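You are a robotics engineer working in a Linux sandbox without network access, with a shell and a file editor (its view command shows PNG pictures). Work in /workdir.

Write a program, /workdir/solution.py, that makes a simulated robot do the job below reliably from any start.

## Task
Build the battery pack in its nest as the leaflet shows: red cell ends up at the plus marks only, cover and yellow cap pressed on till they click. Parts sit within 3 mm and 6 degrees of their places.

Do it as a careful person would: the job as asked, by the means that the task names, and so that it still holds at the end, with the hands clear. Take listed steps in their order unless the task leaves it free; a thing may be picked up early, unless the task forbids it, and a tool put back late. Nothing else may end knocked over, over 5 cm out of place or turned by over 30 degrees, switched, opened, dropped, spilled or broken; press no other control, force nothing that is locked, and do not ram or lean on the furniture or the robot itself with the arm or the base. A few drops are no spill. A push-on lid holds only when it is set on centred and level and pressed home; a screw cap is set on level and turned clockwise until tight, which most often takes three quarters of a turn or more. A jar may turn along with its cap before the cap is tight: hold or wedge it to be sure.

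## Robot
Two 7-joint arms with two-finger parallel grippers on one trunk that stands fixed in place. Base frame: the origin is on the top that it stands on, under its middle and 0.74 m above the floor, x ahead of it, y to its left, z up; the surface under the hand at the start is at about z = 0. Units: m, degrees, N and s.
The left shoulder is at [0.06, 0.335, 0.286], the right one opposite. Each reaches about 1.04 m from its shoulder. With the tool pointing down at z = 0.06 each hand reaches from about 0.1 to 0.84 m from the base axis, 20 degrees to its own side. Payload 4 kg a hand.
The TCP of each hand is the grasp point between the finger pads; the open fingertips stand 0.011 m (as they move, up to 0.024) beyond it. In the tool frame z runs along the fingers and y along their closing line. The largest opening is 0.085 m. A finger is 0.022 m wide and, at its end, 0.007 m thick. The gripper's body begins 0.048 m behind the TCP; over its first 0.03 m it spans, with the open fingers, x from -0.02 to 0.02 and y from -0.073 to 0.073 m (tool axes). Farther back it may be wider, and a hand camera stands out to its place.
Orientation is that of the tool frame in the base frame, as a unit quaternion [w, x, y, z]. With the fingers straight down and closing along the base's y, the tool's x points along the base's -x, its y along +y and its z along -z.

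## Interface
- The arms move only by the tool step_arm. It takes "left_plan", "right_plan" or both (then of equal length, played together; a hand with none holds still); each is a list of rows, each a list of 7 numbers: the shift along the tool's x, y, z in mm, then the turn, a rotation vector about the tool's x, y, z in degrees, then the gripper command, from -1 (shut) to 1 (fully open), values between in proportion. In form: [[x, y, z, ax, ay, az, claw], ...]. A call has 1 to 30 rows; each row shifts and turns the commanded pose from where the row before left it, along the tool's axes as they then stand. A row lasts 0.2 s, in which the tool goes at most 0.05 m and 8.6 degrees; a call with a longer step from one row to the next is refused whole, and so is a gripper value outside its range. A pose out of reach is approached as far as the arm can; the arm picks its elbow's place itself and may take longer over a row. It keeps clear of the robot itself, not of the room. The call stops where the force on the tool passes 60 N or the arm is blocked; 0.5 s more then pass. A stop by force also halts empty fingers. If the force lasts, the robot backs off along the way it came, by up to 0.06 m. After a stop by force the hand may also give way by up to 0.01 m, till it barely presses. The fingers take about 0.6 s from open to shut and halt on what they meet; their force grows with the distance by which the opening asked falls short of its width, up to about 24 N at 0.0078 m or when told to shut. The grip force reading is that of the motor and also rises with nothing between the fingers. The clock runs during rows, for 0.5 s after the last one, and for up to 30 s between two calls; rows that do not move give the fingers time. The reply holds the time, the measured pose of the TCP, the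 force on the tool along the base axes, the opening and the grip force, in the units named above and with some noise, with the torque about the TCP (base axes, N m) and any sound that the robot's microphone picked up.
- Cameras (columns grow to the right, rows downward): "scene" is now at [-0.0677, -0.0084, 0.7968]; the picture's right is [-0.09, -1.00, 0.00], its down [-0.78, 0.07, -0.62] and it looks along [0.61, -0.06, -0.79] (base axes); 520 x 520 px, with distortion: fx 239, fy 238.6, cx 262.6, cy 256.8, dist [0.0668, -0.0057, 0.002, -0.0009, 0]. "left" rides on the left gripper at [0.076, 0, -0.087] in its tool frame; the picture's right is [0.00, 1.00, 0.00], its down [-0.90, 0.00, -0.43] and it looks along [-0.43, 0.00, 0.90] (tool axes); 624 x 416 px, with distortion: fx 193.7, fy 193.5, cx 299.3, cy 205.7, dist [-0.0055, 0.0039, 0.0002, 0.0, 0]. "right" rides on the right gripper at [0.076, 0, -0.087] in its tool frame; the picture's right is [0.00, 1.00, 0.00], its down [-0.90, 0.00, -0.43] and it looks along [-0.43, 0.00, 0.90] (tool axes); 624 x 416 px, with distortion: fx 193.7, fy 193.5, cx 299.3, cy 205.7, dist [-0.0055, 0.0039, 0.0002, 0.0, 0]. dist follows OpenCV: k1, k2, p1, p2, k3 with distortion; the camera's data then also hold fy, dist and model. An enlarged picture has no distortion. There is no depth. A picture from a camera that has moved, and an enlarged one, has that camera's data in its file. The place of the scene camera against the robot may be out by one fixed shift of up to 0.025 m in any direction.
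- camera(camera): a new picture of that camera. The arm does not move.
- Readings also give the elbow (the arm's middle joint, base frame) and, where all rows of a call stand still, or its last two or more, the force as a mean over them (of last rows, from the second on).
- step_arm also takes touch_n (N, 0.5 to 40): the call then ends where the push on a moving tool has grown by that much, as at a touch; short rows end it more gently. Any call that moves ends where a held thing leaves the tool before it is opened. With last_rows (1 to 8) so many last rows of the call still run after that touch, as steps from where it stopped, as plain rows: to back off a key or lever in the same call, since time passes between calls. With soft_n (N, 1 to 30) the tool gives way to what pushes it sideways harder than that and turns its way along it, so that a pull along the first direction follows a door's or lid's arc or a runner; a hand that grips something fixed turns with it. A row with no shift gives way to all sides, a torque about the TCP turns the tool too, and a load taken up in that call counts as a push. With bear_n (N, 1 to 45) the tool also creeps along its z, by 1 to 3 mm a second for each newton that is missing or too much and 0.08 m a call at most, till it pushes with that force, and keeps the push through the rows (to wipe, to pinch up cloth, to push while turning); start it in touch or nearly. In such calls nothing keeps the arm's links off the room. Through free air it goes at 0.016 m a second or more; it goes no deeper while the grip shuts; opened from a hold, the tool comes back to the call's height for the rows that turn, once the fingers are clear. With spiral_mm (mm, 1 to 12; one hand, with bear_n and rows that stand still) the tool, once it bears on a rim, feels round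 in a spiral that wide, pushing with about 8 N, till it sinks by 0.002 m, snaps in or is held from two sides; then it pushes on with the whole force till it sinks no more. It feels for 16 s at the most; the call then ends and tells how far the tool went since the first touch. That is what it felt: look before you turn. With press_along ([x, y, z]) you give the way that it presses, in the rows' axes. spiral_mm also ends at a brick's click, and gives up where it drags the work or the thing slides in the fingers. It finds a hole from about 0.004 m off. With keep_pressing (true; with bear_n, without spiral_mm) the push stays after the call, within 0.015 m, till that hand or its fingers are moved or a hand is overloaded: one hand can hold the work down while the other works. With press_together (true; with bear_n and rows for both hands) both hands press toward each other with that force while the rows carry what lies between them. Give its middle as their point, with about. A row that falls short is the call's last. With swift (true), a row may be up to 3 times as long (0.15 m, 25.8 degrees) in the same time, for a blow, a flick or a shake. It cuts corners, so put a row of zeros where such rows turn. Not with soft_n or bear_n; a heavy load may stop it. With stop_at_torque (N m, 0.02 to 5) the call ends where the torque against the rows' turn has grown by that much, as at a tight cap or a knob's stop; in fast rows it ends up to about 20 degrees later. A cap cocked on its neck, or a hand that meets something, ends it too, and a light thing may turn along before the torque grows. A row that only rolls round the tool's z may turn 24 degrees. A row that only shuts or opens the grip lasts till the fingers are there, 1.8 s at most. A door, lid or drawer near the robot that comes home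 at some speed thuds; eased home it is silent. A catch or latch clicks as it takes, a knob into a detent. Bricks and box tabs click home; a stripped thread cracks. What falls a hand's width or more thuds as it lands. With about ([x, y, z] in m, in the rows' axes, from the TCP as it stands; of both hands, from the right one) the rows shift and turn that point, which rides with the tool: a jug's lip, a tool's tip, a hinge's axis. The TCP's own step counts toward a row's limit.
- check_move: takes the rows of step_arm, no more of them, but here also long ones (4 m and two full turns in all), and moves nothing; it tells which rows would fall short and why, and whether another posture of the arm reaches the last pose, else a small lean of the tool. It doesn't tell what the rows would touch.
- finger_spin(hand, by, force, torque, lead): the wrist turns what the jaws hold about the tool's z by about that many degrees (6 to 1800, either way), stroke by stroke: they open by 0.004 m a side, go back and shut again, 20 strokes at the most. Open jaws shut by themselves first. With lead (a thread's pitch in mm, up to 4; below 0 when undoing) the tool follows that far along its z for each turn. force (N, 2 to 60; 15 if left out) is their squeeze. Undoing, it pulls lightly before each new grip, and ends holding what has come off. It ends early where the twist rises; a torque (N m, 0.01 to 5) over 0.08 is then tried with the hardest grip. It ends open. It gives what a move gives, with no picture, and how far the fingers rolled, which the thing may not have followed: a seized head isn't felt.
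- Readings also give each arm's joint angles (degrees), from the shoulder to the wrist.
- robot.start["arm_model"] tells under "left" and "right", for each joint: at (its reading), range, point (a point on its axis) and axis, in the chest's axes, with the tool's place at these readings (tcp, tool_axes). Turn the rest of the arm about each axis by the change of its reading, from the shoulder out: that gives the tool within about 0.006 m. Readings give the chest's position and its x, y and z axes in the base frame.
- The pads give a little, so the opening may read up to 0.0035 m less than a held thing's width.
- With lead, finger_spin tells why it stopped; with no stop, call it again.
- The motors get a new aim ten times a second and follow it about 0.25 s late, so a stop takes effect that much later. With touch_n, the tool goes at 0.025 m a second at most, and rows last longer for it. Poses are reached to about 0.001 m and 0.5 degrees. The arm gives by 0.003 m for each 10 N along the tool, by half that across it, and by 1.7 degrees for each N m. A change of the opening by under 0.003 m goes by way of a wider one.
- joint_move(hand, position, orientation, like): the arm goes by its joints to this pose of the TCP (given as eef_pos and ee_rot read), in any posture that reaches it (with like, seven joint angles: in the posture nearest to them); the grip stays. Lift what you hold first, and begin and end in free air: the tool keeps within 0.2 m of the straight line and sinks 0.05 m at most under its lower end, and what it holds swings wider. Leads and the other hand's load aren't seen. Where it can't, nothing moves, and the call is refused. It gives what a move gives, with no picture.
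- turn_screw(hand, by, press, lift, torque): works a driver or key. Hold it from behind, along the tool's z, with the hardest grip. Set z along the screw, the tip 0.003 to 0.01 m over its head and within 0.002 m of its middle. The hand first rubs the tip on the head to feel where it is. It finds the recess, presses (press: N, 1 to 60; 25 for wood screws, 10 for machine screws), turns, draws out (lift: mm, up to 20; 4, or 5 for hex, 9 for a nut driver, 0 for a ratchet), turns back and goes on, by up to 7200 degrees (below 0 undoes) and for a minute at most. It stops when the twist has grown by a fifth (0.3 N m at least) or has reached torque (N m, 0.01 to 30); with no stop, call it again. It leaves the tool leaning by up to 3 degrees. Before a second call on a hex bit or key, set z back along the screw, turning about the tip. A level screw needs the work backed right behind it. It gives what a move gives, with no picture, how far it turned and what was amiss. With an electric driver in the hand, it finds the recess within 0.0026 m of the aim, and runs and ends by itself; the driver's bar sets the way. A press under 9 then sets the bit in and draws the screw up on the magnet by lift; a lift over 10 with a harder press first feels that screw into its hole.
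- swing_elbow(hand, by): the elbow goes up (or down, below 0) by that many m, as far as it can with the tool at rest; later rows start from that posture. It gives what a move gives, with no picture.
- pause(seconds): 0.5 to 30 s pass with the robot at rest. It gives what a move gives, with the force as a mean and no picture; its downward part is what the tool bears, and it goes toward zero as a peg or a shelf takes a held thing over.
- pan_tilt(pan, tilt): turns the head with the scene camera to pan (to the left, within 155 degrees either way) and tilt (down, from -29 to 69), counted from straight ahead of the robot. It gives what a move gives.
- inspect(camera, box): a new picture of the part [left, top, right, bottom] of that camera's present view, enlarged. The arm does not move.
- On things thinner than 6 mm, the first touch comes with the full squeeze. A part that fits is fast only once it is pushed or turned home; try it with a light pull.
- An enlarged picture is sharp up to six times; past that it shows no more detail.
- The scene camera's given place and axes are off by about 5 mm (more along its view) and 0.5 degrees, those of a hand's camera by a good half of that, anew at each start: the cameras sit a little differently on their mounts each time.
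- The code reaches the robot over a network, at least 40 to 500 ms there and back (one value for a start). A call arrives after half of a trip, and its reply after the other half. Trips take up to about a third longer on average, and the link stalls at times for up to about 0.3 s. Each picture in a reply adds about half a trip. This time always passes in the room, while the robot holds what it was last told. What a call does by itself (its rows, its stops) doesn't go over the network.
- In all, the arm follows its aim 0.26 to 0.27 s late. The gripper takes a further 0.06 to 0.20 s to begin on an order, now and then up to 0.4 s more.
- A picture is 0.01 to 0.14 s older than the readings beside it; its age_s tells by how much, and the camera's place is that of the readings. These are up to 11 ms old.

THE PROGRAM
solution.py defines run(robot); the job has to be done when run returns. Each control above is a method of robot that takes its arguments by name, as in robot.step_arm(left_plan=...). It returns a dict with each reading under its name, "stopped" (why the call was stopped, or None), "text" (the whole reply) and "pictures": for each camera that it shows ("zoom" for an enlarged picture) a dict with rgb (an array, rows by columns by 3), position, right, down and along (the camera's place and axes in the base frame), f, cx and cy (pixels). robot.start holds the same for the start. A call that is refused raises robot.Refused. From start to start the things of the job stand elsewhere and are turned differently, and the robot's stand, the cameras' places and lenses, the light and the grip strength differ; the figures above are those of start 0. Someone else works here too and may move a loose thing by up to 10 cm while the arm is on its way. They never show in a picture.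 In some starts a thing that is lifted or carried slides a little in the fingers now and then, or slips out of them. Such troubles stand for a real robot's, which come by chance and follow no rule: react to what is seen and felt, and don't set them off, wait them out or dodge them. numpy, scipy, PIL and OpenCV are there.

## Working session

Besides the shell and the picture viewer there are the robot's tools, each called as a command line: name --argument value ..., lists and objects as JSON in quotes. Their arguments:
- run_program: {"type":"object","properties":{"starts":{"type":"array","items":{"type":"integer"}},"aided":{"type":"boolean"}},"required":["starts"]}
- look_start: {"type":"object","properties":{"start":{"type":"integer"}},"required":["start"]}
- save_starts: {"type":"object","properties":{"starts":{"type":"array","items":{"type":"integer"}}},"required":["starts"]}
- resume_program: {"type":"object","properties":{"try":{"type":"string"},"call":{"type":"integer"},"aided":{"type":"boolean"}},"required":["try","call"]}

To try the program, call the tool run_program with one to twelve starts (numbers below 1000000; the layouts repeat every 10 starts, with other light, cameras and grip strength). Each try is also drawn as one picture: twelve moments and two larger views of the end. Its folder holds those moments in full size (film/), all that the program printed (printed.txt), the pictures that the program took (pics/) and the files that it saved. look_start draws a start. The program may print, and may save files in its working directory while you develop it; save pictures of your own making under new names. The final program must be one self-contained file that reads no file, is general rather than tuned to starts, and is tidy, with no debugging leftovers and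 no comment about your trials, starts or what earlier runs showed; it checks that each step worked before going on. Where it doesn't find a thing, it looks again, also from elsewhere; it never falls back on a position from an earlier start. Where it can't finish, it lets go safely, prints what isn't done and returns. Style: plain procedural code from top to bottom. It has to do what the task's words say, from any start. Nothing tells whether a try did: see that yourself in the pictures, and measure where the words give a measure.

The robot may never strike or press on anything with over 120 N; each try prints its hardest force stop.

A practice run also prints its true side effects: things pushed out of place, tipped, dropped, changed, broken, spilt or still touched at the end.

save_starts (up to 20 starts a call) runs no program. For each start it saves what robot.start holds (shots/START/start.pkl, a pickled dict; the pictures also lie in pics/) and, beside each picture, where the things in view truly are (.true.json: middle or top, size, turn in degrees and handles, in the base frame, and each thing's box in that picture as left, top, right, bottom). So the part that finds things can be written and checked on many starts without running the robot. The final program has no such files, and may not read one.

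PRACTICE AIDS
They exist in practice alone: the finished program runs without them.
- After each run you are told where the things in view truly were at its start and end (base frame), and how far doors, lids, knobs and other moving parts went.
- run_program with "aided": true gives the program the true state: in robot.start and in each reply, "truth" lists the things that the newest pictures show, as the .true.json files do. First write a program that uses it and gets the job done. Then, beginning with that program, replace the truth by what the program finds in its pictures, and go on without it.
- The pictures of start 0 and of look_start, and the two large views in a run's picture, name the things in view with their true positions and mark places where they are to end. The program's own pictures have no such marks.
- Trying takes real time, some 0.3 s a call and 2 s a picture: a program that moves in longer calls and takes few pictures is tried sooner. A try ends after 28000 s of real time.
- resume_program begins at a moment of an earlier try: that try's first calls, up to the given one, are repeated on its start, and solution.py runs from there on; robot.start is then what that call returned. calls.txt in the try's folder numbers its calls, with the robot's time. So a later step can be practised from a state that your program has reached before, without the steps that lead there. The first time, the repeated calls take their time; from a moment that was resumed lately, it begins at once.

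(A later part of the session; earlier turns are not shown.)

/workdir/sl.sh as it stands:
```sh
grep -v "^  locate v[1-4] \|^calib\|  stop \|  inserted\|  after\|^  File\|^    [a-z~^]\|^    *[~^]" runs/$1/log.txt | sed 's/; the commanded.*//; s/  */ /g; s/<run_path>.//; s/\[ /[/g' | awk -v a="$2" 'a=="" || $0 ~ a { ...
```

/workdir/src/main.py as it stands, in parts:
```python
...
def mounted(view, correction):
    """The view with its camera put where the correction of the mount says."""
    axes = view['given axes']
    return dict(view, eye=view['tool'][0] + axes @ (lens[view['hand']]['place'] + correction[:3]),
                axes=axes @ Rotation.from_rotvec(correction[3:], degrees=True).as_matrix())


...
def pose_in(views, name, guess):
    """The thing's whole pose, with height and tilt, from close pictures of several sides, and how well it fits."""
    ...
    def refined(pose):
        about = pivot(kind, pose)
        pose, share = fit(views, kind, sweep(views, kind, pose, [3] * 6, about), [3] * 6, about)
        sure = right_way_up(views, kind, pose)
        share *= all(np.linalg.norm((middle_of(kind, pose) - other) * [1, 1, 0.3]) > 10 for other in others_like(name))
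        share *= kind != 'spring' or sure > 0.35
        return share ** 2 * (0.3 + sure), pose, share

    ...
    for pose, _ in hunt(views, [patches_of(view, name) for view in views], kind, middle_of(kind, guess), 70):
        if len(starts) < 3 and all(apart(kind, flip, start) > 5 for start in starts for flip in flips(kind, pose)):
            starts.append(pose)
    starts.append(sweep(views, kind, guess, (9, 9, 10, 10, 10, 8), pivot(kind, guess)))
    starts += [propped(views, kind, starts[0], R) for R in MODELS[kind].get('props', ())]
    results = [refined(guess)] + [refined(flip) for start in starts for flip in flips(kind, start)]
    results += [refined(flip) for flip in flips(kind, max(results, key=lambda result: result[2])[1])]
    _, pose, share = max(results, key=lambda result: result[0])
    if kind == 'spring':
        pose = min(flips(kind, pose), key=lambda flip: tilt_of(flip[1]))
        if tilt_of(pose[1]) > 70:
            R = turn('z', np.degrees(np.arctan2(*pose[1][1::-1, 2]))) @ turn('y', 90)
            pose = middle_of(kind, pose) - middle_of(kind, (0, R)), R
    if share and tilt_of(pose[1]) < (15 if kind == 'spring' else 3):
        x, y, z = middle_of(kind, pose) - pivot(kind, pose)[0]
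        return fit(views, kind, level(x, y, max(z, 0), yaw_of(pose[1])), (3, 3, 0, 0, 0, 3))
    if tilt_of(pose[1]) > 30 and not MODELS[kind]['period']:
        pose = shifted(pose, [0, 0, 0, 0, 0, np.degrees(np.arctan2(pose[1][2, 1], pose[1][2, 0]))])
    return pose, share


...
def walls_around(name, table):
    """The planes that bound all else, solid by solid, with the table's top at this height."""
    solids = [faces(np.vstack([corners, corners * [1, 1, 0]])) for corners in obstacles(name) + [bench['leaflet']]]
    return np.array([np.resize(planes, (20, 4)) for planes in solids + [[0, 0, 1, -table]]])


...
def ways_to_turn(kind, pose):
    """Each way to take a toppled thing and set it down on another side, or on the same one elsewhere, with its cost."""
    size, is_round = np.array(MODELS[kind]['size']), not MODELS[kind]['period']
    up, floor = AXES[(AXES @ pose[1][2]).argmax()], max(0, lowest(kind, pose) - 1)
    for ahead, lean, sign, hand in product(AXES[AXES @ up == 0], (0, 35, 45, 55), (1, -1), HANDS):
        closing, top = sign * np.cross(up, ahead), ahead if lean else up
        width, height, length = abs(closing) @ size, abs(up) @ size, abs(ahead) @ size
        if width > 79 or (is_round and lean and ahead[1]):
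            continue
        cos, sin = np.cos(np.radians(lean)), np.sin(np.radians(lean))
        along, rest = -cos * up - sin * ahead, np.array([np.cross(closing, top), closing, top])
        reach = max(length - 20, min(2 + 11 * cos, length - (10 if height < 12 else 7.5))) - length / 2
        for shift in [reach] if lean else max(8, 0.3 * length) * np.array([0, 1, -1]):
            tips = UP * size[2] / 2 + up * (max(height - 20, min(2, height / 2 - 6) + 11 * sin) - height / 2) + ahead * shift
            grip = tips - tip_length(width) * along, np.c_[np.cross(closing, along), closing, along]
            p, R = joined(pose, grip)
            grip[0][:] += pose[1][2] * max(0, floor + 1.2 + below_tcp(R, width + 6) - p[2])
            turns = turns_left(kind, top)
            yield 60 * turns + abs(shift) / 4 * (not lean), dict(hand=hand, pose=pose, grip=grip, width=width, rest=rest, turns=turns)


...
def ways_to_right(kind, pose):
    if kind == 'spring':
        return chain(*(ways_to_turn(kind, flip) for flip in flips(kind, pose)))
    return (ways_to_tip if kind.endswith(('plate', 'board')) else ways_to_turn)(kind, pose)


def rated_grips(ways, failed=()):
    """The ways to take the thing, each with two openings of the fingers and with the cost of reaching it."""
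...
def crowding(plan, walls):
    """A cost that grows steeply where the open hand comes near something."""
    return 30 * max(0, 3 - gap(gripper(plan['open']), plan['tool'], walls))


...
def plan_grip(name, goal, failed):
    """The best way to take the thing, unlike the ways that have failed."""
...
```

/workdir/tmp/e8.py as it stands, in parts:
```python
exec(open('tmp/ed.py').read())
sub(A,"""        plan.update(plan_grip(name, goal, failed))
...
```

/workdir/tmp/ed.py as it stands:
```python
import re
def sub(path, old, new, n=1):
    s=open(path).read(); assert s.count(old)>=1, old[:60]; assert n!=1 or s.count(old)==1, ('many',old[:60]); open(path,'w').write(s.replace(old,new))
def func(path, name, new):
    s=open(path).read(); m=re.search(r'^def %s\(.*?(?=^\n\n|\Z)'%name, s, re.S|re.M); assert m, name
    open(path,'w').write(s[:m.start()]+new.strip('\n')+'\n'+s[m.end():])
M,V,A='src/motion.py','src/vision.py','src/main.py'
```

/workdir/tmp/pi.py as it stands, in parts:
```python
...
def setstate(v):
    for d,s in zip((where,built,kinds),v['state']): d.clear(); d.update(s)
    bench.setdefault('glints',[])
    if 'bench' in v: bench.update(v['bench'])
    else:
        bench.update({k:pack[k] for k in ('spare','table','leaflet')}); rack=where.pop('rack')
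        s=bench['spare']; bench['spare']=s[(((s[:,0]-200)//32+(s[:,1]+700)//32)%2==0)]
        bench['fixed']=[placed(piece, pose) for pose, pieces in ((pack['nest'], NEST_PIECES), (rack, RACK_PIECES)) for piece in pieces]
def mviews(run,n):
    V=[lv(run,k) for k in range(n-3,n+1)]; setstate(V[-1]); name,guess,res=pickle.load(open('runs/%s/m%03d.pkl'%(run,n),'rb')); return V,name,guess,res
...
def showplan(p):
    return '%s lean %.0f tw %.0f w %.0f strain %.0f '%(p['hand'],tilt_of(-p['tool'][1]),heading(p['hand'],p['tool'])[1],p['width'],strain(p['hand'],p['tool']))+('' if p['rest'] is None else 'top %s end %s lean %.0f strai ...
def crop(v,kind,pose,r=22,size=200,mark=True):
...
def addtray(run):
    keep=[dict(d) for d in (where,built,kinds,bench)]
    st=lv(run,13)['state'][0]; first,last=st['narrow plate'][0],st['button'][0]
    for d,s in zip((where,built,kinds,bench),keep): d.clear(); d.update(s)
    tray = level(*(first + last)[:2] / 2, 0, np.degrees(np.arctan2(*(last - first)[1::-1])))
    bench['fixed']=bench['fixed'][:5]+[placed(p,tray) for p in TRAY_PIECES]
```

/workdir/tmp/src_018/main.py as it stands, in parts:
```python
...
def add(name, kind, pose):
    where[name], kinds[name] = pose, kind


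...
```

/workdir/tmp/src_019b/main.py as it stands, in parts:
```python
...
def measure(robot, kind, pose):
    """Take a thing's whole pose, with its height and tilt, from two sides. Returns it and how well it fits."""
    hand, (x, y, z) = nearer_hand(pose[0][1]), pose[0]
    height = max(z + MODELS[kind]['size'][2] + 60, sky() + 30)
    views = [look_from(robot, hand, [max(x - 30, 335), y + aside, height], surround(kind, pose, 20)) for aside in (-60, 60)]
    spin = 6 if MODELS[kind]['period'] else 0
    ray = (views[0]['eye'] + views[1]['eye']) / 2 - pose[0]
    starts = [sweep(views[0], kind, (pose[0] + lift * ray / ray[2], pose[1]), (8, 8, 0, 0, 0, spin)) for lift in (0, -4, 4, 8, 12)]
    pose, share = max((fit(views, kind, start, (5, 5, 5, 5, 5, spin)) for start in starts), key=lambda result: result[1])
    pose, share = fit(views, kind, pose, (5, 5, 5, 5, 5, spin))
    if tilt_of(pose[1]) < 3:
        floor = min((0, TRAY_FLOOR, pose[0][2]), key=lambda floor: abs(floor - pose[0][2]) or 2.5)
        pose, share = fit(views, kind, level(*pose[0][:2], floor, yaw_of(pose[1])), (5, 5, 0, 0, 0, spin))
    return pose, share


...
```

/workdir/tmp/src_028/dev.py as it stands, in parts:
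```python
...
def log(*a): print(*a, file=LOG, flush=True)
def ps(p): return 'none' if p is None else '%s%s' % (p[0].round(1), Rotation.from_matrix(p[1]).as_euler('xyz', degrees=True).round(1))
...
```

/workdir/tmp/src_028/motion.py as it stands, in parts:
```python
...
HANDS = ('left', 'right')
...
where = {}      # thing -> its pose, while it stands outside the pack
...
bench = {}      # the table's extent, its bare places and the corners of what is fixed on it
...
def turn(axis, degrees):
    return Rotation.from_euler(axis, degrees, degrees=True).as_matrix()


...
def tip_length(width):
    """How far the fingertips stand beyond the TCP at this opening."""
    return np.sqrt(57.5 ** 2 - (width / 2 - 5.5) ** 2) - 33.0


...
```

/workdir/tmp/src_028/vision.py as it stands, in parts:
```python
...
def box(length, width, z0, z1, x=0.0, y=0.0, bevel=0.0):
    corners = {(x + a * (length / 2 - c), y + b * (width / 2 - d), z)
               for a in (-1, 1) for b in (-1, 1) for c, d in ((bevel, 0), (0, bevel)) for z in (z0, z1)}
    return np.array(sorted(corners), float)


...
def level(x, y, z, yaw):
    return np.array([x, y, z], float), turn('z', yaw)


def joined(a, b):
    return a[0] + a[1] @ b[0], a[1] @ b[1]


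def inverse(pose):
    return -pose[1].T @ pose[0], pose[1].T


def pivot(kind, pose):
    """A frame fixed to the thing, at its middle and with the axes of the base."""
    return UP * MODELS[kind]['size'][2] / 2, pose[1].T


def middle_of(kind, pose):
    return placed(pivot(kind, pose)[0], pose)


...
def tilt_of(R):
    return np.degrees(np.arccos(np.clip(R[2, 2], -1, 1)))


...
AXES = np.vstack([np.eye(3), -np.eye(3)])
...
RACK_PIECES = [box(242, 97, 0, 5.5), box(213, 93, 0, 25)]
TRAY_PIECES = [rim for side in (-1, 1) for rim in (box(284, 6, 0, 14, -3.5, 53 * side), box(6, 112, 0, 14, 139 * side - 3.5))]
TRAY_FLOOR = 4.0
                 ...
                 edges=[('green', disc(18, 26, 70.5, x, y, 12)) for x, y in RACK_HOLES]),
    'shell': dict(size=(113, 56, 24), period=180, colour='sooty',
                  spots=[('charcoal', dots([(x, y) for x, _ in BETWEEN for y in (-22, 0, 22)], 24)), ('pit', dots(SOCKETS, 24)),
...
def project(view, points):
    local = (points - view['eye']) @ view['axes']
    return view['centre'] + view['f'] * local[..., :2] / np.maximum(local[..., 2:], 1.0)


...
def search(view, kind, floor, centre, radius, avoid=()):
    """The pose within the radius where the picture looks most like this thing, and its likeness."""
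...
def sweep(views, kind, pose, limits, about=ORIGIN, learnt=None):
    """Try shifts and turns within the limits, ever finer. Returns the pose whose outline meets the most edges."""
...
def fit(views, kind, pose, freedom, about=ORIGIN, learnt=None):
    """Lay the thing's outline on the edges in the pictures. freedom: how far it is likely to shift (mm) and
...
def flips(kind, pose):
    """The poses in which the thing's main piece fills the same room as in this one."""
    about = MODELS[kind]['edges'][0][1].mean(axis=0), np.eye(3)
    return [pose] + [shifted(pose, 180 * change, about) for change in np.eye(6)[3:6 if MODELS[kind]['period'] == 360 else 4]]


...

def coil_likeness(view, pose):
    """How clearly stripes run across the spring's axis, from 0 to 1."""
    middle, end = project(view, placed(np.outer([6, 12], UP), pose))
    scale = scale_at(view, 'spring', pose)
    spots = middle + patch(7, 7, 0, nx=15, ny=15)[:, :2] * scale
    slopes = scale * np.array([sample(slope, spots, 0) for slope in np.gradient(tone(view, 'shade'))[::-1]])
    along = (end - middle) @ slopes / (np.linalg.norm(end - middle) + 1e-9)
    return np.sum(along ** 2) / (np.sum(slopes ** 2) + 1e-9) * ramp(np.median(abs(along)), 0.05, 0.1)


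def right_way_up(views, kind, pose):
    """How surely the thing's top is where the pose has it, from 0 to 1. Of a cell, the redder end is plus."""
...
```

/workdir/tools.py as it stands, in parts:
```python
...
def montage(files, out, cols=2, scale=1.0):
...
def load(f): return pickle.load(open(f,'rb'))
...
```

```bash
cd /workdir; cat > tmp/a.py <<'E'
exec(open('tmp/pi.py').read())
K='spring'; ims=[]
for run,n in (('027_start3',55),('027_start3',70),('027_start3',98),('026_start9',21)):
    V,name,g,r=mviews(run,n); addtray(run); p,s=pose_in(V,name,g); where[name]=p; W=walls_around(name,-1)
    o=sorted([(c+crowding(pl,W),c,pl) for c,pl in rated_grips(ways_to_right(K,p))],key=lambda t:t[0]); seen=set()
    for t,c,pl in o:
        tips=pl['grip'][0]+pl['grip'][1][:,2]*tip_length(pl['width']); key=(pl['width'],round(tilt_of(-pl['tool'][1])),pl['turns'])
        if key not in seen and len(seen)<4: seen.add(key); print(run,n,key,'total %.0f crowd %.0f'%(t,t-c),tips.round(1),pl['open'])
    for v in V[:2]:
        im=v['rgb'].copy()
        for P in bench['fixed']: cv2.polylines(im,[cv2.convexHull(project(v,P).astype(np.int32))],True,(255,255,0),1)
        ims.append(crop(dict(v,rgb=im),K,p,25,240))
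montage(ims,'tmp/m.png',4,1)
E
timeout 570 python tmp/a.py
```

```text
027_start3 55 (np.float64(10.4), 35, 0) total 107 crowd 106 [1.2 0.  2. ] 20.4
027_start3 55 (np.float64(10.4), 55, 0) total 131 crowd 113 [ 3.9 -0.   2. ] 20.4
027_start3 55 (np.float64(10.4), 45, 0) total 137 crowd 136 [2.6 0.  2. ] 20.4
027_start3 55 (np.float64(10.4), 0, np.int64(1)) total 174 crowd 108 [-5.2  0.  14. ] 16.4
027_start3 70 (np.float64(10.4), 55, 0) total 127 crowd 127 [ 4.1 -0.   2. ] 20.4
027_start3 70 (np.float64(10.4), 45, 0) total 129 crowd 129 [ 2.9 -0.   2. ] 20.4
027_start3 70 (np.float64(10.4), 35, 0) total 174 crowd 169 [ 1.4 -0.   2. ] 16.4
027_start3 70 (np.float64(10.4), 0, np.int64(1)) total 190 crowd 130 [-4.9  0.   6. ] 20.4
027_start3 98 (np.float64(10.4), 10, 0) total 174 crowd 173 [0.3 0.  2. ] 20.4
027_start3 98 (np.float64(10.4), 20, 0) total 177 crowd 176 [1.8 0.  2. ] 20.4
027_start3 98 (np.float64(10.4), 30, 0) total 183 crowd 160 [3.1 0.  2.1] 16.4
027_start3 98 (np.float64(12.0), 25, np.int64(1)) total 183 crowd 116 [ 1.2 -8.   9.4] 18.0
026_start9 21 (np.float64(10.4), 55, 0) total 86 crowd 84 [4. 0. 2.] 20.4
026_start9 21 (np.float64(10.4), 45, 0) total 122 crowd 121 [2.7 0.  2. ] 20.4
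026_start9 21 (np.float64(10.4), 35, 0) total 164 crowd 163 [1.2 0.  2. ] 20.4
026_start9 21 (np.float64(12.0), 0, np.int64(1)) total 176 crowd 114 [-5.1 -8.   6. ] 22.0
```

View /workdir/tmp/m.png

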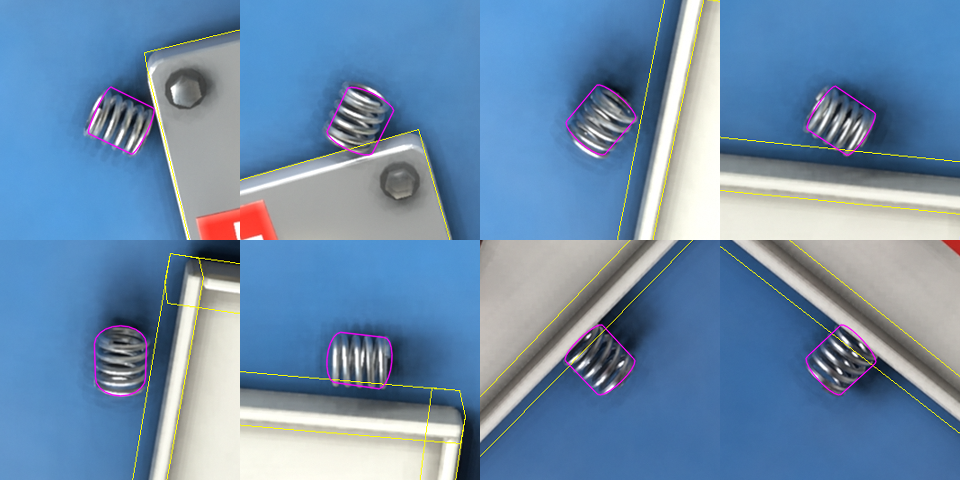

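```bash
cd /workdir; python - <<'E'
exec(open('tmp/ed.py').read())
sub(V,"TRAY_PIECES = [rim for side in (-1, 1) for rim in (box(284, 6, 0, 14, -3.5, 53 * side), box(6, 112, 0, 14, 139 * side - 3.5))]","TRAY_PIECES = [rim for side in (-1, 1) for rim in (box(281, 5, 0, 14, y=52.3 * side), box(5, 109.6, 0, 14, 138 * side))]")
sub(V,"    'shell': dict(size=(113, 56, 24)","    'tray': dict(size=(282, 110, 14), period=180, colour=None, edges=[('warm', box(282, 110, 0, 14))]),\n    'shell': dict(size=(113, 56, 24)")
sub(A,"""np.degrees(np.arctan2(*(last - first)[1::-1])))
""","""np.degrees(np.arctan2(*(last - first)[1::-1])))
    tray, _ = fit(views, 'tray', sweep(views, 'tray', tray, (10, 8, 0, 0, 0, 3)), (3, 3, 0, 0, 0, 1))
""")
sub(A,"""    for ahead, lean, sign, hand in product(AXES[AXES @ up == 0], (0, 35, 45, 55), (1, -1), HANDS):
""","""    around = Rotation.from_rotvec(np.outer(range(0, 360, 15 if kind == 'spring' else 90), up), degrees=True)
    for ahead, lean, sign, hand in product(around.apply(np.roll(up, 1)).round(6), (0, 35, 45, 55), (1, -1), HANDS):
""")
sub(A,"max(8, 0.3 * length) * np.array([0, 1, -1])","max(9, 0.3 * length) * np.linspace(-1, 1, 5)")
s=open('tmp/pi.py').read()
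s=s.replace("    bench['fixed']=bench['fixed'][:5]+","""    m=re.search(r"'left': array\\((.*?)\\), 'right': array\\((.*?)\\)",open('runs/%s/log.txt'%run).read()); mt={'left':np.array(eval(m[1])),'right':np.array(eval(m[2]))}
    views=[lv(run,k) for k in (1,2,3,4)]; views=[mounted(x,mt[x['hand']]) for x in views]; t0=tray
    tray, sh = fit(views, 'tray', sweep(views, 'tray', tray, (10, 8, 0, 0, 0, 3)), (3, 3, 0, 0, 0, 1)); print('tray',ps(joined(inverse(t0),tray)),sh)
    for d,s in zip((where,built,kinds,bench),keep): d.clear(); d.update(s)
    bench['fixed']=bench['fixed'][:5]+""")
open('tmp/pi.py','w').write(s)
E
timeout 570 python tmp/a.py
```

```text
tray [-1.2  1.   0. ] [ 0.   0.  -0.4] 0.5220588235294118
027_start3 55 (np.float64(15.00666), 0, np.int64(1)) total 73 crowd 10 [-5.3 -4.5 13.8] 25.00666
027_start3 55 (np.float64(15.839196800000002), 0, np.int64(1)) total 84 crowd 22 [-5.3 -6.4 12.4] 25.839196800000003
027_start3 55 (np.float64(13.151458400000001), 0, np.int64(1)) total 96 crowd 30 [-5.2 -2.3 14.7] 19.151458400000003
027_start3 55 (np.float64(10.4), 35, 0) total 107 crowd 106 [1.2 0.  2. ] 20.4
tray [-1.2  1.   0. ] [ 0.   0.  -0.4] 0.5220588235294118
027_start3 70 (np.float64(15.839196800000002), 37, np.int64(1)) total 102 crowd 37 [ 1.8 -3.2 -3.1] 21.839196800000003
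027_start3 70 (np.float64(15.592300000000002), 37, np.int64(1)) total 104 crowd 40 [ 3.6  0.  -1.3] 21.5923
027_start3 70 (np.float64(14.2828296), 37, np.int64(1)) total 108 crowd 42 [ 1.7 -8.7 -2.2] 20.2828296
027_start3 70 (np.float64(15.00666), 37, np.int64(1)) total 112 crowd 45 [-1.6  4.5 17.2] 21.00666
tray [-1.2  1.   0. ] [ 0.   0.  -0.4] 0.5220588235294118
027_start3 98 (np.float64(14.2828296), 0, np.int64(1)) total 81 crowd 18 [-4.9 -8.7  8.3] 24.2828296
027_start3 98 (np.float64(12.0), 0, np.int64(1)) total 82 crowd 19 [-4.9 -9.   6. ] 22.0
027_start3 98 (np.float64(10.4), 35, 0) total 100 crowd 95 [1.5 0.  2. ] 16.4
027_start3 98 (np.float64(10.4), 45, 0) total 121 crowd 74 [ 3. -0.  2.] 16.4
tray [-0.8  0.5  0. ] [ 0.   0.  -0.1] 0.6628787878787878
026_start9 21 (np.float64(10.4), 55, 0) total 79 crowd 78 [4.1 0.  2. ] 20.4
026_start9 21 (np.float64(14.2828296), 0, np.int64(1)) total 92 crowd 30 [-5.   8.7  8.3] 24.2828296
026_start9 21 (np.float64(12.0), 0, np.int64(1)) total 103 crowd 41 [-5. -9.  6.] 22.0
026_start9 21 (np.float64(10.4), 45, 0) total 122 crowd 121 [2.9 0.  2. ] 20.4
```

View /workdir/tmp/m.png

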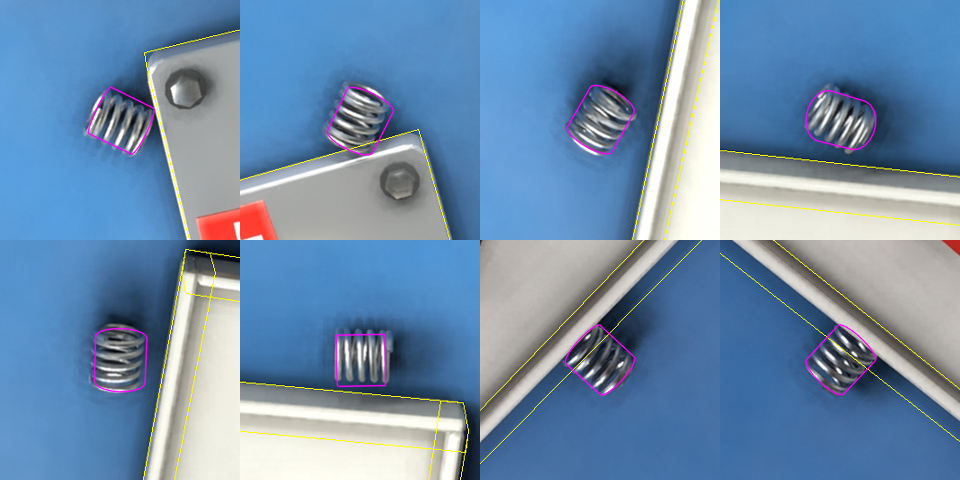

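```bash
cd /workdir; python - <<'E'
exec(open('tmp/ed.py').read())
sub(A,'''    if kind == 'spring':
        pose = min(flips(kind, pose), key=lambda flip: tilt_of(flip[1]))
        if tilt_of(pose[1]) > 70:
            R = turn('z', np.degrees(np.arctan2(*pose[1][1::-1, 2]))) @ turn('y', 90)
            pose = middle_of(kind, pose) - middle_of(kind, (0, R)), R
''','')
sub(A,"tilt_of(pose[1]) < (15 if kind == 'spring' else 3)","tilt_of(pose[1]) < 3")
sub(A,'''        about = pivot(kind, pose)
        pose, share = fit(views, kind, sweep(views, kind, pose, [3] * 6, about), [3] * 6, about)
''','''        pose, freedom = (spring_at_rest(pose), (3, 3, 3, 0, 0, 8)) if kind == 'spring' else (pose, [3] * 6)
        about = pivot(kind, pose)
        pose, share = fit(views, kind, sweep(views, kind, pose, freedom, about), freedom, about)
''')
sub(V,'''def coil_likeness(''','''def spring_at_rest(pose):
    """The spring's pose with its axis upright or level, whichever is nearer."""
    x, y, z = pose[1][:, 2]
    R = turn('z', np.degrees(np.arctan2(y, x))) @ turn('y', 90 * (abs(z) < 0.7))
    return middle_of('spring', pose) - middle_of('spring', (0, R)), R


def coil_likeness(''')
E
cat > tmp/a.py <<'E'
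exec(open('tmp/pi.py').read())
for f in sorted(glob.glob('runs/*/m*.pkl')):
    name,g,r=pickle.load(open(f,'rb'))
    run=f.split('/')[1]; n=int(f[-7:-4])
    if name!='spring' or (run,n) in [('026_start0',k) for k in (65,77,84)] or (run=='026_start5' and n in (57,63,75,84,96,104,121,128)) or (run=='027_start4' and n>35): continue
    V,name,g,r=mviews(run,n); p,s=pose_in(V,name,g); print(run[:3],run[-1],n,middle_of('spring',p).round(1),'tilt %.0f axis %.0f share %.2f coil %.2f'%(tilt_of(p[1]),np.degrees(np.arctan2(*p[1][1::-1,2]))%180,s,right_way_up(V,'spring',p)),flush=True)
E
cat > tmp/b.py <<'E'
exec(open('tmp/pi.py').read())
ims=[]
for run in ['026_start9']+['027_start%d'%k for k in (0,1,4,5,6,9)]:
    v=lv(run,13); setstate(v); addtray(run)
    for n in range(13,40):
        v=lv(run,n); setstate(v)
        if v['f']<700: continue
    setstate(lv(run,13)); addtray(run); F=bench['fixed'][5:]
    if len(ims)<4:
        m=re.search(r"'left': array\((.*?)\), 'right': array\((.*?)\)",open('runs/%s/log.txt'%run).read()); v=mounted(lv(run,1),np.array(eval(m[1]))); im=v['rgb'].copy()
        for P in F: cv2.polylines(im,[(16*cv2.convexHull(project(v,P).astype(np.float32))).astype(np.int32)],True,(255,0,255),1,cv2.LINE_AA,4)
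        ims.append(im[:270])
montage(ims,'tmp/m.png',2,1)
E
timeout 570 python tmp/a.py > tmp/a.txt & timeout 500 python tmp/b.py | uniq; wait; cat tmp/a.txt
```

```text
tray [-0.8  0.5  0. ] [ 0.   0.  -0.1] 0.6628787878787878
tray [-2.7  1.4  0. ] [0.  0.  0.7] 0.5783582089552238
tray [-3.8  0.4  0. ] [ 0.   0.  -0.1] 0.8
tray [-1.   1.1  0. ] [ 0.   0.  -0.2] 0.6654275092936803
tray [-3.3  0.2  0. ] [ 0.  0. -0.] 0.6124031007751938
tray [-3.5  1.2  0. ] [ 0.   0.  -0.1] 0.556910569105691
tray [-3.4  0.5  0. ] [ 0.   0.  -0.2] 0.6553030303030303
022 5 77 [521.1 300.1  10.5] tilt 0 axis 0 share 0.72 coil 0.62
022 6 137 [434.7 163.7   6.5] tilt 90 axis 25 share 0.43 coil 0.94
022 6 146 [434.5 164.7   6.3] tilt 90 axis 25 share 0.43 coil 0.93
026 0 58 [469.7  54.2   7.1] tilt 90 axis 87 share 0.00 coil 0.00
026 0 91 [471.5  53.8   6.5] tilt 90 axis 87 share 0.00 coil 0.00
026 0 97 [571.  -58.8   7.1] tilt 90 axis 136 share 0.47 coil 0.94
026 0 105 [554.4 -39.    6.5] tilt 0 axis 0 share 0.92 coil 0.68
026 2 21 [504.2  -1.4   6.1] tilt 0 axis 0 share 0.79 coil 0.63
026 2 29 [552.2 -42.    6.4] tilt 90 axis 133 share 0.53 coil 0.90
026 5 21 [550.2  20.5   6. ] tilt 0 axis 0 share 0.79 coil 0.64
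026 5 36 [ 442.  -314.4    4. ] tilt 90 axis 0 share 0.78 coil 0.36
026 5 47 [513.  201.1   7.7] tilt 0 axis 0 share 0.00 coil 0.06
026 5 91 [512.1 201.    6.9] tilt 90 axis 100 share 0.00 coil 0.00
026 5 110 [478.  470.7   7.7] tilt 90 axis 47 share 0.00 coil 0.07
026 9 21 [514.2 243.    6. ] tilt 90 axis 83 share 0.66 coil 0.87
027 3 30 [536.  243.   10.7] tilt 0 axis 0 share 0.70 coil 0.53
027 3 39 [572.2 -60.7   5.9] tilt 90 axis 134 share 0.54 coil 0.92
027 3 48 [572.1 -60.8   6. ] tilt 90 axis 132 share 0.54 coil 0.92
027 3 55 [ 490.3 -126.2    6.6] tilt 90 axis 138 share 0.41 coil 0.94
027 3 62 [ 490.3 -125.6    6.6] tilt 90 axis 123 share 0.51 coil 0.90
027 3 70 [549.4  27.4   6.1] tilt 90 axis 158 share 0.47 coil 0.94
027 3 77 [549.4  27.5   5.8] tilt 90 axis 160 share 0.53 coil 0.94
027 3 84 [549.2  27.5   5.7] tilt 90 axis 159 share 0.49 coil 0.94
027 3 91 [549.3  27.6   6.1] tilt 90 axis 159 share 0.50 coil 0.94
027 3 98 [535.2  28.    6. ] tilt 90 axis 25 share 0.43 coil 0.91
027 3 105 [534.9  28.    5.7] tilt 90 axis 26 share 0.41 coil 0.90
027 3 113 [534.8  28.3   5.9] tilt 90 axis 21 share 0.48 coil 0.93
027 4 28 [554.6 259.    6.1] tilt 0 axis 0 share 0.91 coil 0.72
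027 4 35 [554.6 259.    6. ] tilt 0 axis 0 share 0.94 coil 0.71
027 5 21 [553.6  58.6   6.5] tilt 0 axis 0 share 0.84 coil 0.66
027 9 20 [506. 284.   6.] tilt 90 axis 93 share 0.57 coil 0.89
```

View /workdir/tmp/m.png

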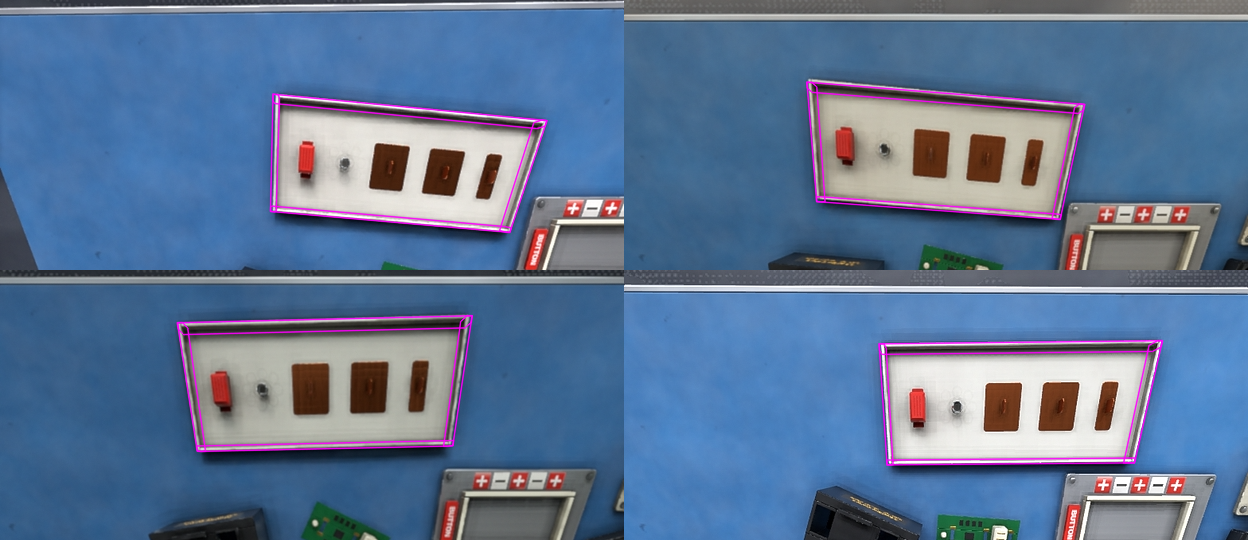

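```bash
cd /workdir; sed -i "s/kind != 'spring' or sure > 0.35/kind != 'spring' or sure > 0.43/" src/main.py; sh mki.sh "SALT=4; P_BUILD=0; P_DROP=0; N_TOPPLE=5; NAMES=['spring']*5"; rm -rf tmp/src_028; cp -r src tmp/src_028
```

```text
(no output)
```

run_program --starts '[3,4,7,8]' --aided true

```text
start 3: the program ran to its end; ended at 453 s after 217 calls; force stops 0; side effects: none; picture: runs/028_start3/film.png
truly, at the start (base frame, m): pack shell middle [0.35, -0.228, 0.012], turned 101.0 degrees; pack cell middle [0.462, -0.216, 0.039], turned 90.0 degrees; pack cell middle [0.462, -0.3, 0.039], turned 90.0 degrees; pack cell middle [0.462, -0.258, 0.039], turned 90.0 degrees; pack cell middle [0.462, -0.342, 0.039], turned 90.0 degrees; pack cell middle [0.462, -0.384, 0.039], turned 90.0 degrees; pack cell middle [0.508, -0.258, 0.039], turned 90.0 degrees; pack cell middle [0.508, -0.216, 0.039], turned 90.0 degrees; pack cell middle [0.508, -0.3, 0.039], turned 90.0 degrees; pack cell middle [0.508, -0.342, 0.039], turned 90.0 degrees; pack cell middle [0.508, -0.384, 0.039], turned 90.0 degrees; cell frame middle [0.327, -0.415, 0.008], turned 122.0 degrees; narrow bus plate middle [0.56, 0.082, 0.012], turned 98.0 degrees; wide bus plate middle [0.552, 0.133, 0.012], turned 98.0 degrees; wide bus plate middle [0.543, 0.193, 0.012], turned 98.0 degrees; protection board middle [0.37, 0.169, 0.011], turned 79.0 degrees
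truly, at the end (base frame, m): pack shell middle [0.35, -0.228, 0.012], turned 101.0 degrees; pack cell middle [0.462, -0.216, 0.039], turned 90.0 degrees; pack cell middle [0.462, -0.3, 0.039], turned 90.0 degrees; pack cell middle [0.462, -0.258, 0.039], turned 90.0 degrees; pack cell middle [0.462, -0.342, 0.039], turned 90.0 degrees; pack cell middle [0.462, -0.384, 0.039], turned 90.0 degrees; pack cell middle [0.508, -0.258, 0.039], turned 90.0 degrees; pack cell middle [0.508, -0.216, 0.039], turned 90.0 degrees; pack cell middle [0.508, -0.3, 0.039], turned 90.0 degrees; pack cell middle [0.508, -0.342, 0.039], turned 90.0 degrees; pack cell middle [0.508, -0.384, 0.039], turned 90.0 degrees; cell frame middle [0.327, -0.415, 0.008], turned 122.0 degrees; narrow bus plate middle [0.56, 0.082, 0.012], turned 98.0 degrees; wide bus plate middle [0.552, 0.133, 0.012], turned 98.0 degrees; wide bus plate middle [0.543, 0.193, 0.012], turned 98.0 degrees; protection board middle [0.37, 0.169, 0.011], turned 79.0 degrees

start 4: the program ran to its end; ended at 923 s after 388 calls; force stops 0; side effects: none; picture: runs/028_start4/film.png
truly, at the start (base frame, m): pack shell middle [0.386, -0.237, 0.012], turned 83.0 degrees; pack cell middle [0.462, -0.216, 0.039], turned 90.0 degrees; pack cell middle [0.462, -0.3, 0.039], turned 90.0 degrees; pack cell middle [0.462, -0.258, 0.039], turned 90.0 degrees; pack cell middle [0.462, -0.342, 0.039], turned 90.0 degrees; pack cell middle [0.462, -0.384, 0.039], turned 90.0 degrees; pack cell middle [0.508, -0.258, 0.039], turned 90.0 degrees; pack cell middle [0.508, -0.216, 0.039], turned 90.0 degrees; pack cell middle [0.508, -0.3, 0.039], turned 90.0 degrees; pack cell middle [0.508, -0.342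, 0.039], turned 90.0 degrees; pack cell middle [0.508, -0.384, 0.039], turned 90.0 degrees; cell frame middle [0.252, -0.367, 0.008], turned 93.0 degrees; narrow bus plate middle [0.55, 0.006, 0.012], turned 91.0 degrees; wide bus plate middle [0.549, 0.058, 0.012], turned 91.0 degrees; wide bus plate middle [0.549, 0.119, 0.012], turned 91.0 degrees; protection board middle [0.408, 0.138, 0.011], turned 86.0 degrees
truly, at the end (base frame, m): pack shell middle [0.386, -0.237, 0.012], turned 83.0 degrees; pack cell middle [0.462, -0.216, 0.039], turned 90.0 degrees; pack cell middle [0.462, -0.3, 0.039], turned 90.0 degrees; pack cell middle [0.462, -0.258, 0.039], turned 90.0 degrees; pack cell middle [0.462, -0.342, 0.039], turned 90.0 degrees; pack cell middle [0.462, -0.384, 0.039], turned 90.0 degrees; pack cell middle [0.508, -0.258, 0.039], turned 90.0 degrees; pack cell middle [0.508, -0.216, 0.039], turned 90.0 degrees; pack cell middle [0.508, -0.3, 0.039], turned 90.0 degrees; pack cell middle [0.508, -0.342, 0.039], turned 90.0 degrees; pack cell middle [0.508, -0.384, 0.039], turned 90.0 degrees; cell frame middle [0.252, -0.367, 0.008], turned 93.0 degrees; narrow bus plate middle [0.548, 0.008, 0.012], turned 90.0 degrees; wide bus plate middle [0.548, 0.06, 0.012], turned 90.0 degrees; wide bus plate middle [0.548, 0.121, 0.012], turned 90.0 degrees; protection board middle [0.408, 0.138, 0.011], turned 86.0 degrees
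spring: the fingers did not close on the spring
spring: the fingers did not close on the spring
spring: the fingers did not close on the spring
spring: the fingers did not close on the spring
spring: the fingers did not close on the spring
spring: the fingers did not close on the spring

start 7: the program ran to its end; ended at 650 s after 273 calls; force stops 0; side effects: none; picture: runs/028_start7/film.png
truly, at the start (base frame, m): pack shell middle [0.348, -0.064, 0.012], turned 114.0 degrees; pack cell middle [0.462, -0.116, 0.039], turned 90.0 degrees; pack cell middle [0.462, -0.2, 0.039], turned 90.0 degrees; pack cell middle [0.462, -0.158, 0.039], turned 90.0 degrees; pack cell middle [0.462, -0.242, 0.039], turned 90.0 degrees; pack cell middle [0.462, -0.284, 0.039], turned 90.0 degrees; pack cell middle [0.508, -0.158, 0.039], turned 90.0 degrees; pack cell middle [0.508, -0.116, 0.039], turned 90.0 degrees; pack cell middle [0.508, -0.2, 0.039], turned 90.0 degrees; pack cell middle [0.508, -0.242, 0.039], turned 90.0 degrees; pack cell middle [0.508, -0.284, 0.039], turned 90.0 degrees; cell frame middle [0.289, -0.313, 0.008], turned 79.0 degrees; narrow bus plate middle [0.461, 0.245, 0.012], turned 87.0 degrees; wide bus plate middle [0.463, 0.297, 0.012], turned 87.0 degrees; wide bus plate middle [0.466, 0.358, 0.012], turned 87.0 degrees; protection board middle [0.328, 0.158, 0.011], turned 97.0 degrees
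truly, at the end (base frame, m): pack shell middle [0.348, -0.064, 0.012], turned 114.0 degrees; pack cell middle [0.462, -0.116, 0.039], turned 90.0 degrees; pack cell middle [0.462, -0.2, 0.039], turned 90.0 degrees; pack cell middle [0.462, -0.158, 0.039], turned 90.0 degrees; pack cell middle [0.462, -0.242, 0.039], turned 90.0 degrees; pack cell middle [0.462, -0.284, 0.039], turned 90.0 degrees; pack cell middle [0.508, -0.158, 0.039], turned 90.0 degrees; pack cell middle [0.508, -0.116, 0.039], turned 90.0 degrees; pack cell middle [0.508, -0.2, 0.039], turned 90.0 degrees; pack cell middle [0.508, -0.242, 0.039], turned 90.0 degrees; pack cell middle [0.508, -0.284, 0.039], turned 90.0 degrees; cell frame middle [0.289, -0.313, 0.008], turned 79.0 degrees; narrow bus plate middle [0.461, 0.245, 0.012], turned 87.0 degrees; wide bus plate middle [0.463, 0.297, 0.012], turned 87.0 degrees; wide bus plate middle [0.466, 0.358, 0.012], turned 87.0 degrees; protection board middle [0.328, 0.158, 0.011], turned 97.0 degrees

start 8: the program ran to its end; ended at 340 s after 187 calls; force stops 0; side effects: none; picture: runs/028_start8/film.png
truly, at the start (base frame, m): pack shell middle [0.384, -0.244, 0.012], turned 74.0 degrees; pack cell middle [0.462, -0.216, 0.039], turned 90.0 degrees; pack cell middle [0.462, -0.3, 0.039], turned 90.0 degrees; pack cell middle [0.462, -0.258, 0.039], turned 90.0 degrees; pack cell middle [0.462, -0.342, 0.039], turned 90.0 degrees; pack cell middle [0.462, -0.384, 0.039], turned 90.0 degrees; pack cell middle [0.508, -0.258, 0.039], turned 90.0 degrees; pack cell middle [0.508, -0.216, 0.039], turned 90.0 degrees; pack cell middle [0.508, -0.3, 0.039], turned 90.0 degrees; pack cell middle [0.508,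 -0.342, 0.039], turned 90.0 degrees; pack cell middle [0.508, -0.384, 0.039], turned 90.0 degrees; cell frame middle [0.275, -0.351, 0.008], turned 72.0 degrees; narrow bus plate middle [0.562, 0.07, 0.012], turned 113.0 degrees; wide bus plate middle [0.542, 0.118, 0.012], turned 113.0 degrees; wide bus plate middle [0.518, 0.174, 0.012], turned 113.0 degrees; protection board middle [0.365, 0.099, 0.011], turned 83.0 degrees
truly, at the end (base frame, m): pack shell middle [0.384, -0.244, 0.012], turned 74.0 degrees; pack cell middle [0.462, -0.216, 0.039], turned 90.0 degrees; pack cell middle [0.462, -0.3, 0.039], turned 90.0 degrees; pack cell middle [0.462, -0.258, 0.039], turned 90.0 degrees; pack cell middle [0.462, -0.342, 0.039], turned 90.0 degrees; pack cell middle [0.462, -0.384, 0.039], turned 90.0 degrees; pack cell middle [0.508, -0.258, 0.039], turned 90.0 degrees; pack cell middle [0.508, -0.216, 0.039], turned 90.0 degrees; pack cell middle [0.508, -0.3, 0.039], turned 90.0 degrees; pack cell middle [0.508, -0.342, 0.039], turned 90.0 degrees; pack cell middle [0.508, -0.384, 0.039], turned 90.0 degrees; cell frame middle [0.275, -0.351, 0.008], turned 72.0 degrees; narrow bus plate middle [0.562, 0.07, 0.012], turned 113.0 degrees; wide bus plate middle [0.542, 0.118, 0.012], turned 113.0 degrees; wide bus plate middle [0.518, 0.174, 0.012], turned 113.0 degrees; protection board middle [0.365, 0.099, 0.011], turned 83.0 degrees
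```

```bash
cd /workdir; for s in 3 4 7 8; do echo "== $s"; grep "TOPPLE [OF]\|rest [0-9]\|leant\|Error\|Trouble" runs/028_start$s/log.txt | sed 's/grip.*w \([0-9.]*\) f.*lean/w \1 lean/; s/psi [-0-9]*//; s/RETRY Trouble: the fingers//' | tr '\n' ';' | sed 's/  */ /g'; echo; done; sh sl.sh 028_start4 "^spring call" 200 200 | grep -v "go_home\|locate\|hunt\| hold" | sed 's/truth.*//; s/RETRY//; s/spring \[.*->//' | cut -c1-150 | head -50
```

```text
== 3
TOPPLE OK spring; picked right w 11.0 lean 55 rest 0;TOPPLE OK spring;TOPPLE OK spring;TOPPLE OK spring;TOPPLE OK spring;
== 4
 picked left w 11.0 lean 55 rest 0;TOPPLE OK spring; picked left w 10.9 lean 55 rest 0;TOPPLE OK spring;TOPPLE OK spring;TOPPLE OK spring; RETRY <run_path>.Trouble: the fingers did not close on the spring call 250; RETRY <run_path>.Trouble: the fingers did not close on the spring call 275; RETRY <run_path>.Trouble: the fingers did not close on the spring call 294; RETRY <run_path>.Trouble: the fingers did not close on the spring call 314; RETRY <run_path>.Trouble: the fingers did not close on the spring call 335; RETRY <run_path>.Trouble: the fingers did not close on the spring call 355;TOPPLE OK spring;
== 7
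TOPPLE OK spring; picked left w 10.9 lean 55 rest 0;TOPPLE OK spring; picked left w 10.6 lean 55 rest 0;TOPPLE OK spring;TOPPLE OK spring; picked left w 11.0 lean 56 rest 0;TOPPLE OK spring;
== 8
TOPPLE OK spring;TOPPLE OK spring;TOPPLE OK spring;TOPPLE OK spring;TOPPLE OK spring;
spring call 42 t 115.1
  measure v20  [548.9 291.5 6.1][92.4 -90. 0. ] tilt 90 share 0.49 
 picked left psi 90 grip [18.1 -0. 22.1] held [-1.8 -0. 29.2] w 11.0 f 20.9 lean 55 rest 0
  set_down [552. 312. -0.9][0. 0. 45.] got [0. 0. 5.2]
 picked left psi 180 grip [4. 0. 28.] held [4.1 0. 27.8] w 10.6 f 21.0 lean 0 
TOPPLE OK spring
TOPPLE spring
 picked left psi 135 grip [4. 0. 28.] held [3.1 0. 27.5] w 10.7 f 20.6 lean 0 
 INJECT topple spring [-0. -0. -31.][-65. -0. 0.]
spring call 98 t 243.2
  measure v35  [550.4 286.5 5.7][76.1 -90. 0. ] tilt 90 share 0.51 
 picked left psi 69 grip [18.6 -0. 22.1] held [-3.2 -0. 28.7] w 10.9 f 20.3 lean 55 rest 0
  set_down [552. 312. -0.9][0. 0. 45.] got [0.8 -0.2 6.7]
 picked left psi 180 grip [4. 0. 28.] held [4.7 0. 27.9] w 11.1 f 20.5 lean 0 
TOPPLE OK spring
TOPPLE spring
 picked left psi 135 grip [4. 0. 28.] held [4.9 0. 27.9] w 10.4 f 21.1 lean 0 
 INJECT topple spring [-0. -0. -31.][-65. -0. 0.]
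spring call 154 t 371.5
 picked left psi 180 grip [4. 0. 28.] held [4.2 0. 28. ] w 10.7 f 21.1 lean 0 
TOPPLE OK spring
TOPPLE spring
 picked left psi 135 grip [4. 0. 28.] held [3.5 0. 28.7] w 10.5 f 20.7 lean 0 
 INJECT topple spring [0. 0. -31.][-88. -0. 0.]
spring call 190 t 438.6
 picked left psi 180 grip [4. 0. 28.] held [3.6 0. 27.9] w 11.0 f 21.1 lean 0 
TOPPLE OK spring
TOPPLE spring
 picked left psi 135 grip [4. 0. 28.] held [3.9 0. 27.8] w 10.7 f 21.5 lean 0 
 >> call 223 501.8 heard: thud
 INJECT topple spring [-0. -0. -31.][-88. -0. 0.]
spring call 223 t 501.8
  measure v72  [555.6 251.3 1.1][0. 0. 39.4] tilt 0 share 0.76 
  Trouble: the fingers did not close on the spring call 250
  measure v79  [557.3 250.9 0.7][0. 0. -124.9] tilt 0 share 0.80 
  Trouble: the fingers did not close on the spring call 275
  measure v86  [556.6 250.5 1.4][0. 0. -11.1] tilt 0 share 0.86 
  Trouble: the fingers did not close on the spring call 294
  measure v93  [556.7 251.8 0.7][0. 0. -86.5] tilt 0 share 0.83 
  Trouble: the fingers did not close on the spring call 314
  measure v100  [556.6 251.3 0.9][0. 0. -107.6] tilt 0 share 0.81 
  Trouble: the fingers did not close on the spring call 335
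  measure v107  [555.8 251.2 1. ][0. 0. -9.3] tilt 0 share 0.76 
  Trouble: the fingers did not close on the spring call 355
  measure v114  [555.9 252.5 0.8][0. 0. -17.3] tilt 0 share 0.75 
 picked left psi 90 grip [10.3 0. 30. ] held [1.5 0. 33.5] w 10.4 f 20.6 lean 15 
TOPPLE OK spring
END 388 922.6 real 1031
```

```bash
cd /workdir; cat > tmp/a.py <<'E'
exec(open('tmp/pi.py').read())
ims=[]; K='spring'
for n in (72,73,74,75,80,81,87,88,115,116,117,118):
    v=lv('028_start4',n); setstate(v); p=where['spring'] if n>72 else level(555.6,251.3,0,0)
    im=v['rgb'].copy()
    for P in bench['fixed']: cv2.polylines(im,[cv2.convexHull(project(v,P).astype(np.int32))],True,(255,255,0),1)
    im=crop(dict(v,rgb=im),'spring',p,30,300); cv2.putText(im,'%d %s lean %.0f w %.0f'%(n,v['hand'],tilt_of(-v['tool'][1]),v['w']),(2,14),0,0.5,(255,255,0),1); ims.append(im)
montage(ims,'tmp/m.png',4,1)
V,name,g,r=mviews('028_start4',72); where[name]=r[0]; plan=plan_grip(name,level(547,169,4,90),[]); print(showplan(plan),crowding(plan,walls_around(name,-1)),plan['grip'][0],plan['open'],plan['tool'][0])
E
timeout 570 python tmp/a.py; sh sl.sh 028_start4 "^spring call 223" 14 200
```

```text
left lean 30 tw 80 w 10 strain 1  36.66729821520656 [16.25 -0.   30.22] 20.4 [555.65 267.58  31.33]
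spring call 223 t 501.8
 locate v63 spring [532.7 329.2 -0.9][0. 0. 0.] 0.00
 hunt v64 spring [592.6 72.3 8.1][91.3 -6.8 79.2] 0.26
 hunt v68 spring [556.1 251. 12. ][-177.8 -4.6 16.1] 0.60
 RETRY measure v72 spring [556.1 251. 12. ][-177.8 -4.6 16.1] -> [555.6 251.3 1.1][0. 0. 39.4] tilt 0 share 0.76 truth wide bus plate [-6.6 -132.3 4.9] tilt 0 yaw 91.0
 locate v73 spring [556. 252.6 1.1][0. 0. 0.] 0.68
 locate v74 spring [556.1 253.2 1.1][0. 0. 0.] 0.62
 RETRY Trouble: the fingers did not close on the spring call 250
 locate v75 spring [557. 250.9 1.1][0. 0. 0.] 0.73
 RETRY go_home left [-46. 54. -78. 81. 25. 72. 66.]
 RETRY measure v79 spring [557. 250.9 1.1][0. 0. 0.] -> [557.3 250.9 0.7][0. 0. -124.9] tilt 0 share 0.80 truth wide bus plate [-8.3 -131.9 5.3] tilt 0 yaw 91.0
 locate v80 spring [557.2 251.1 0.7][0. 0. 0.] 0.65
 locate v81 spring [556.9 251.3 0.7][0. 0. 0.] 0.62
 RETRY Trouble: the fingers did not close on the spring call 275
```

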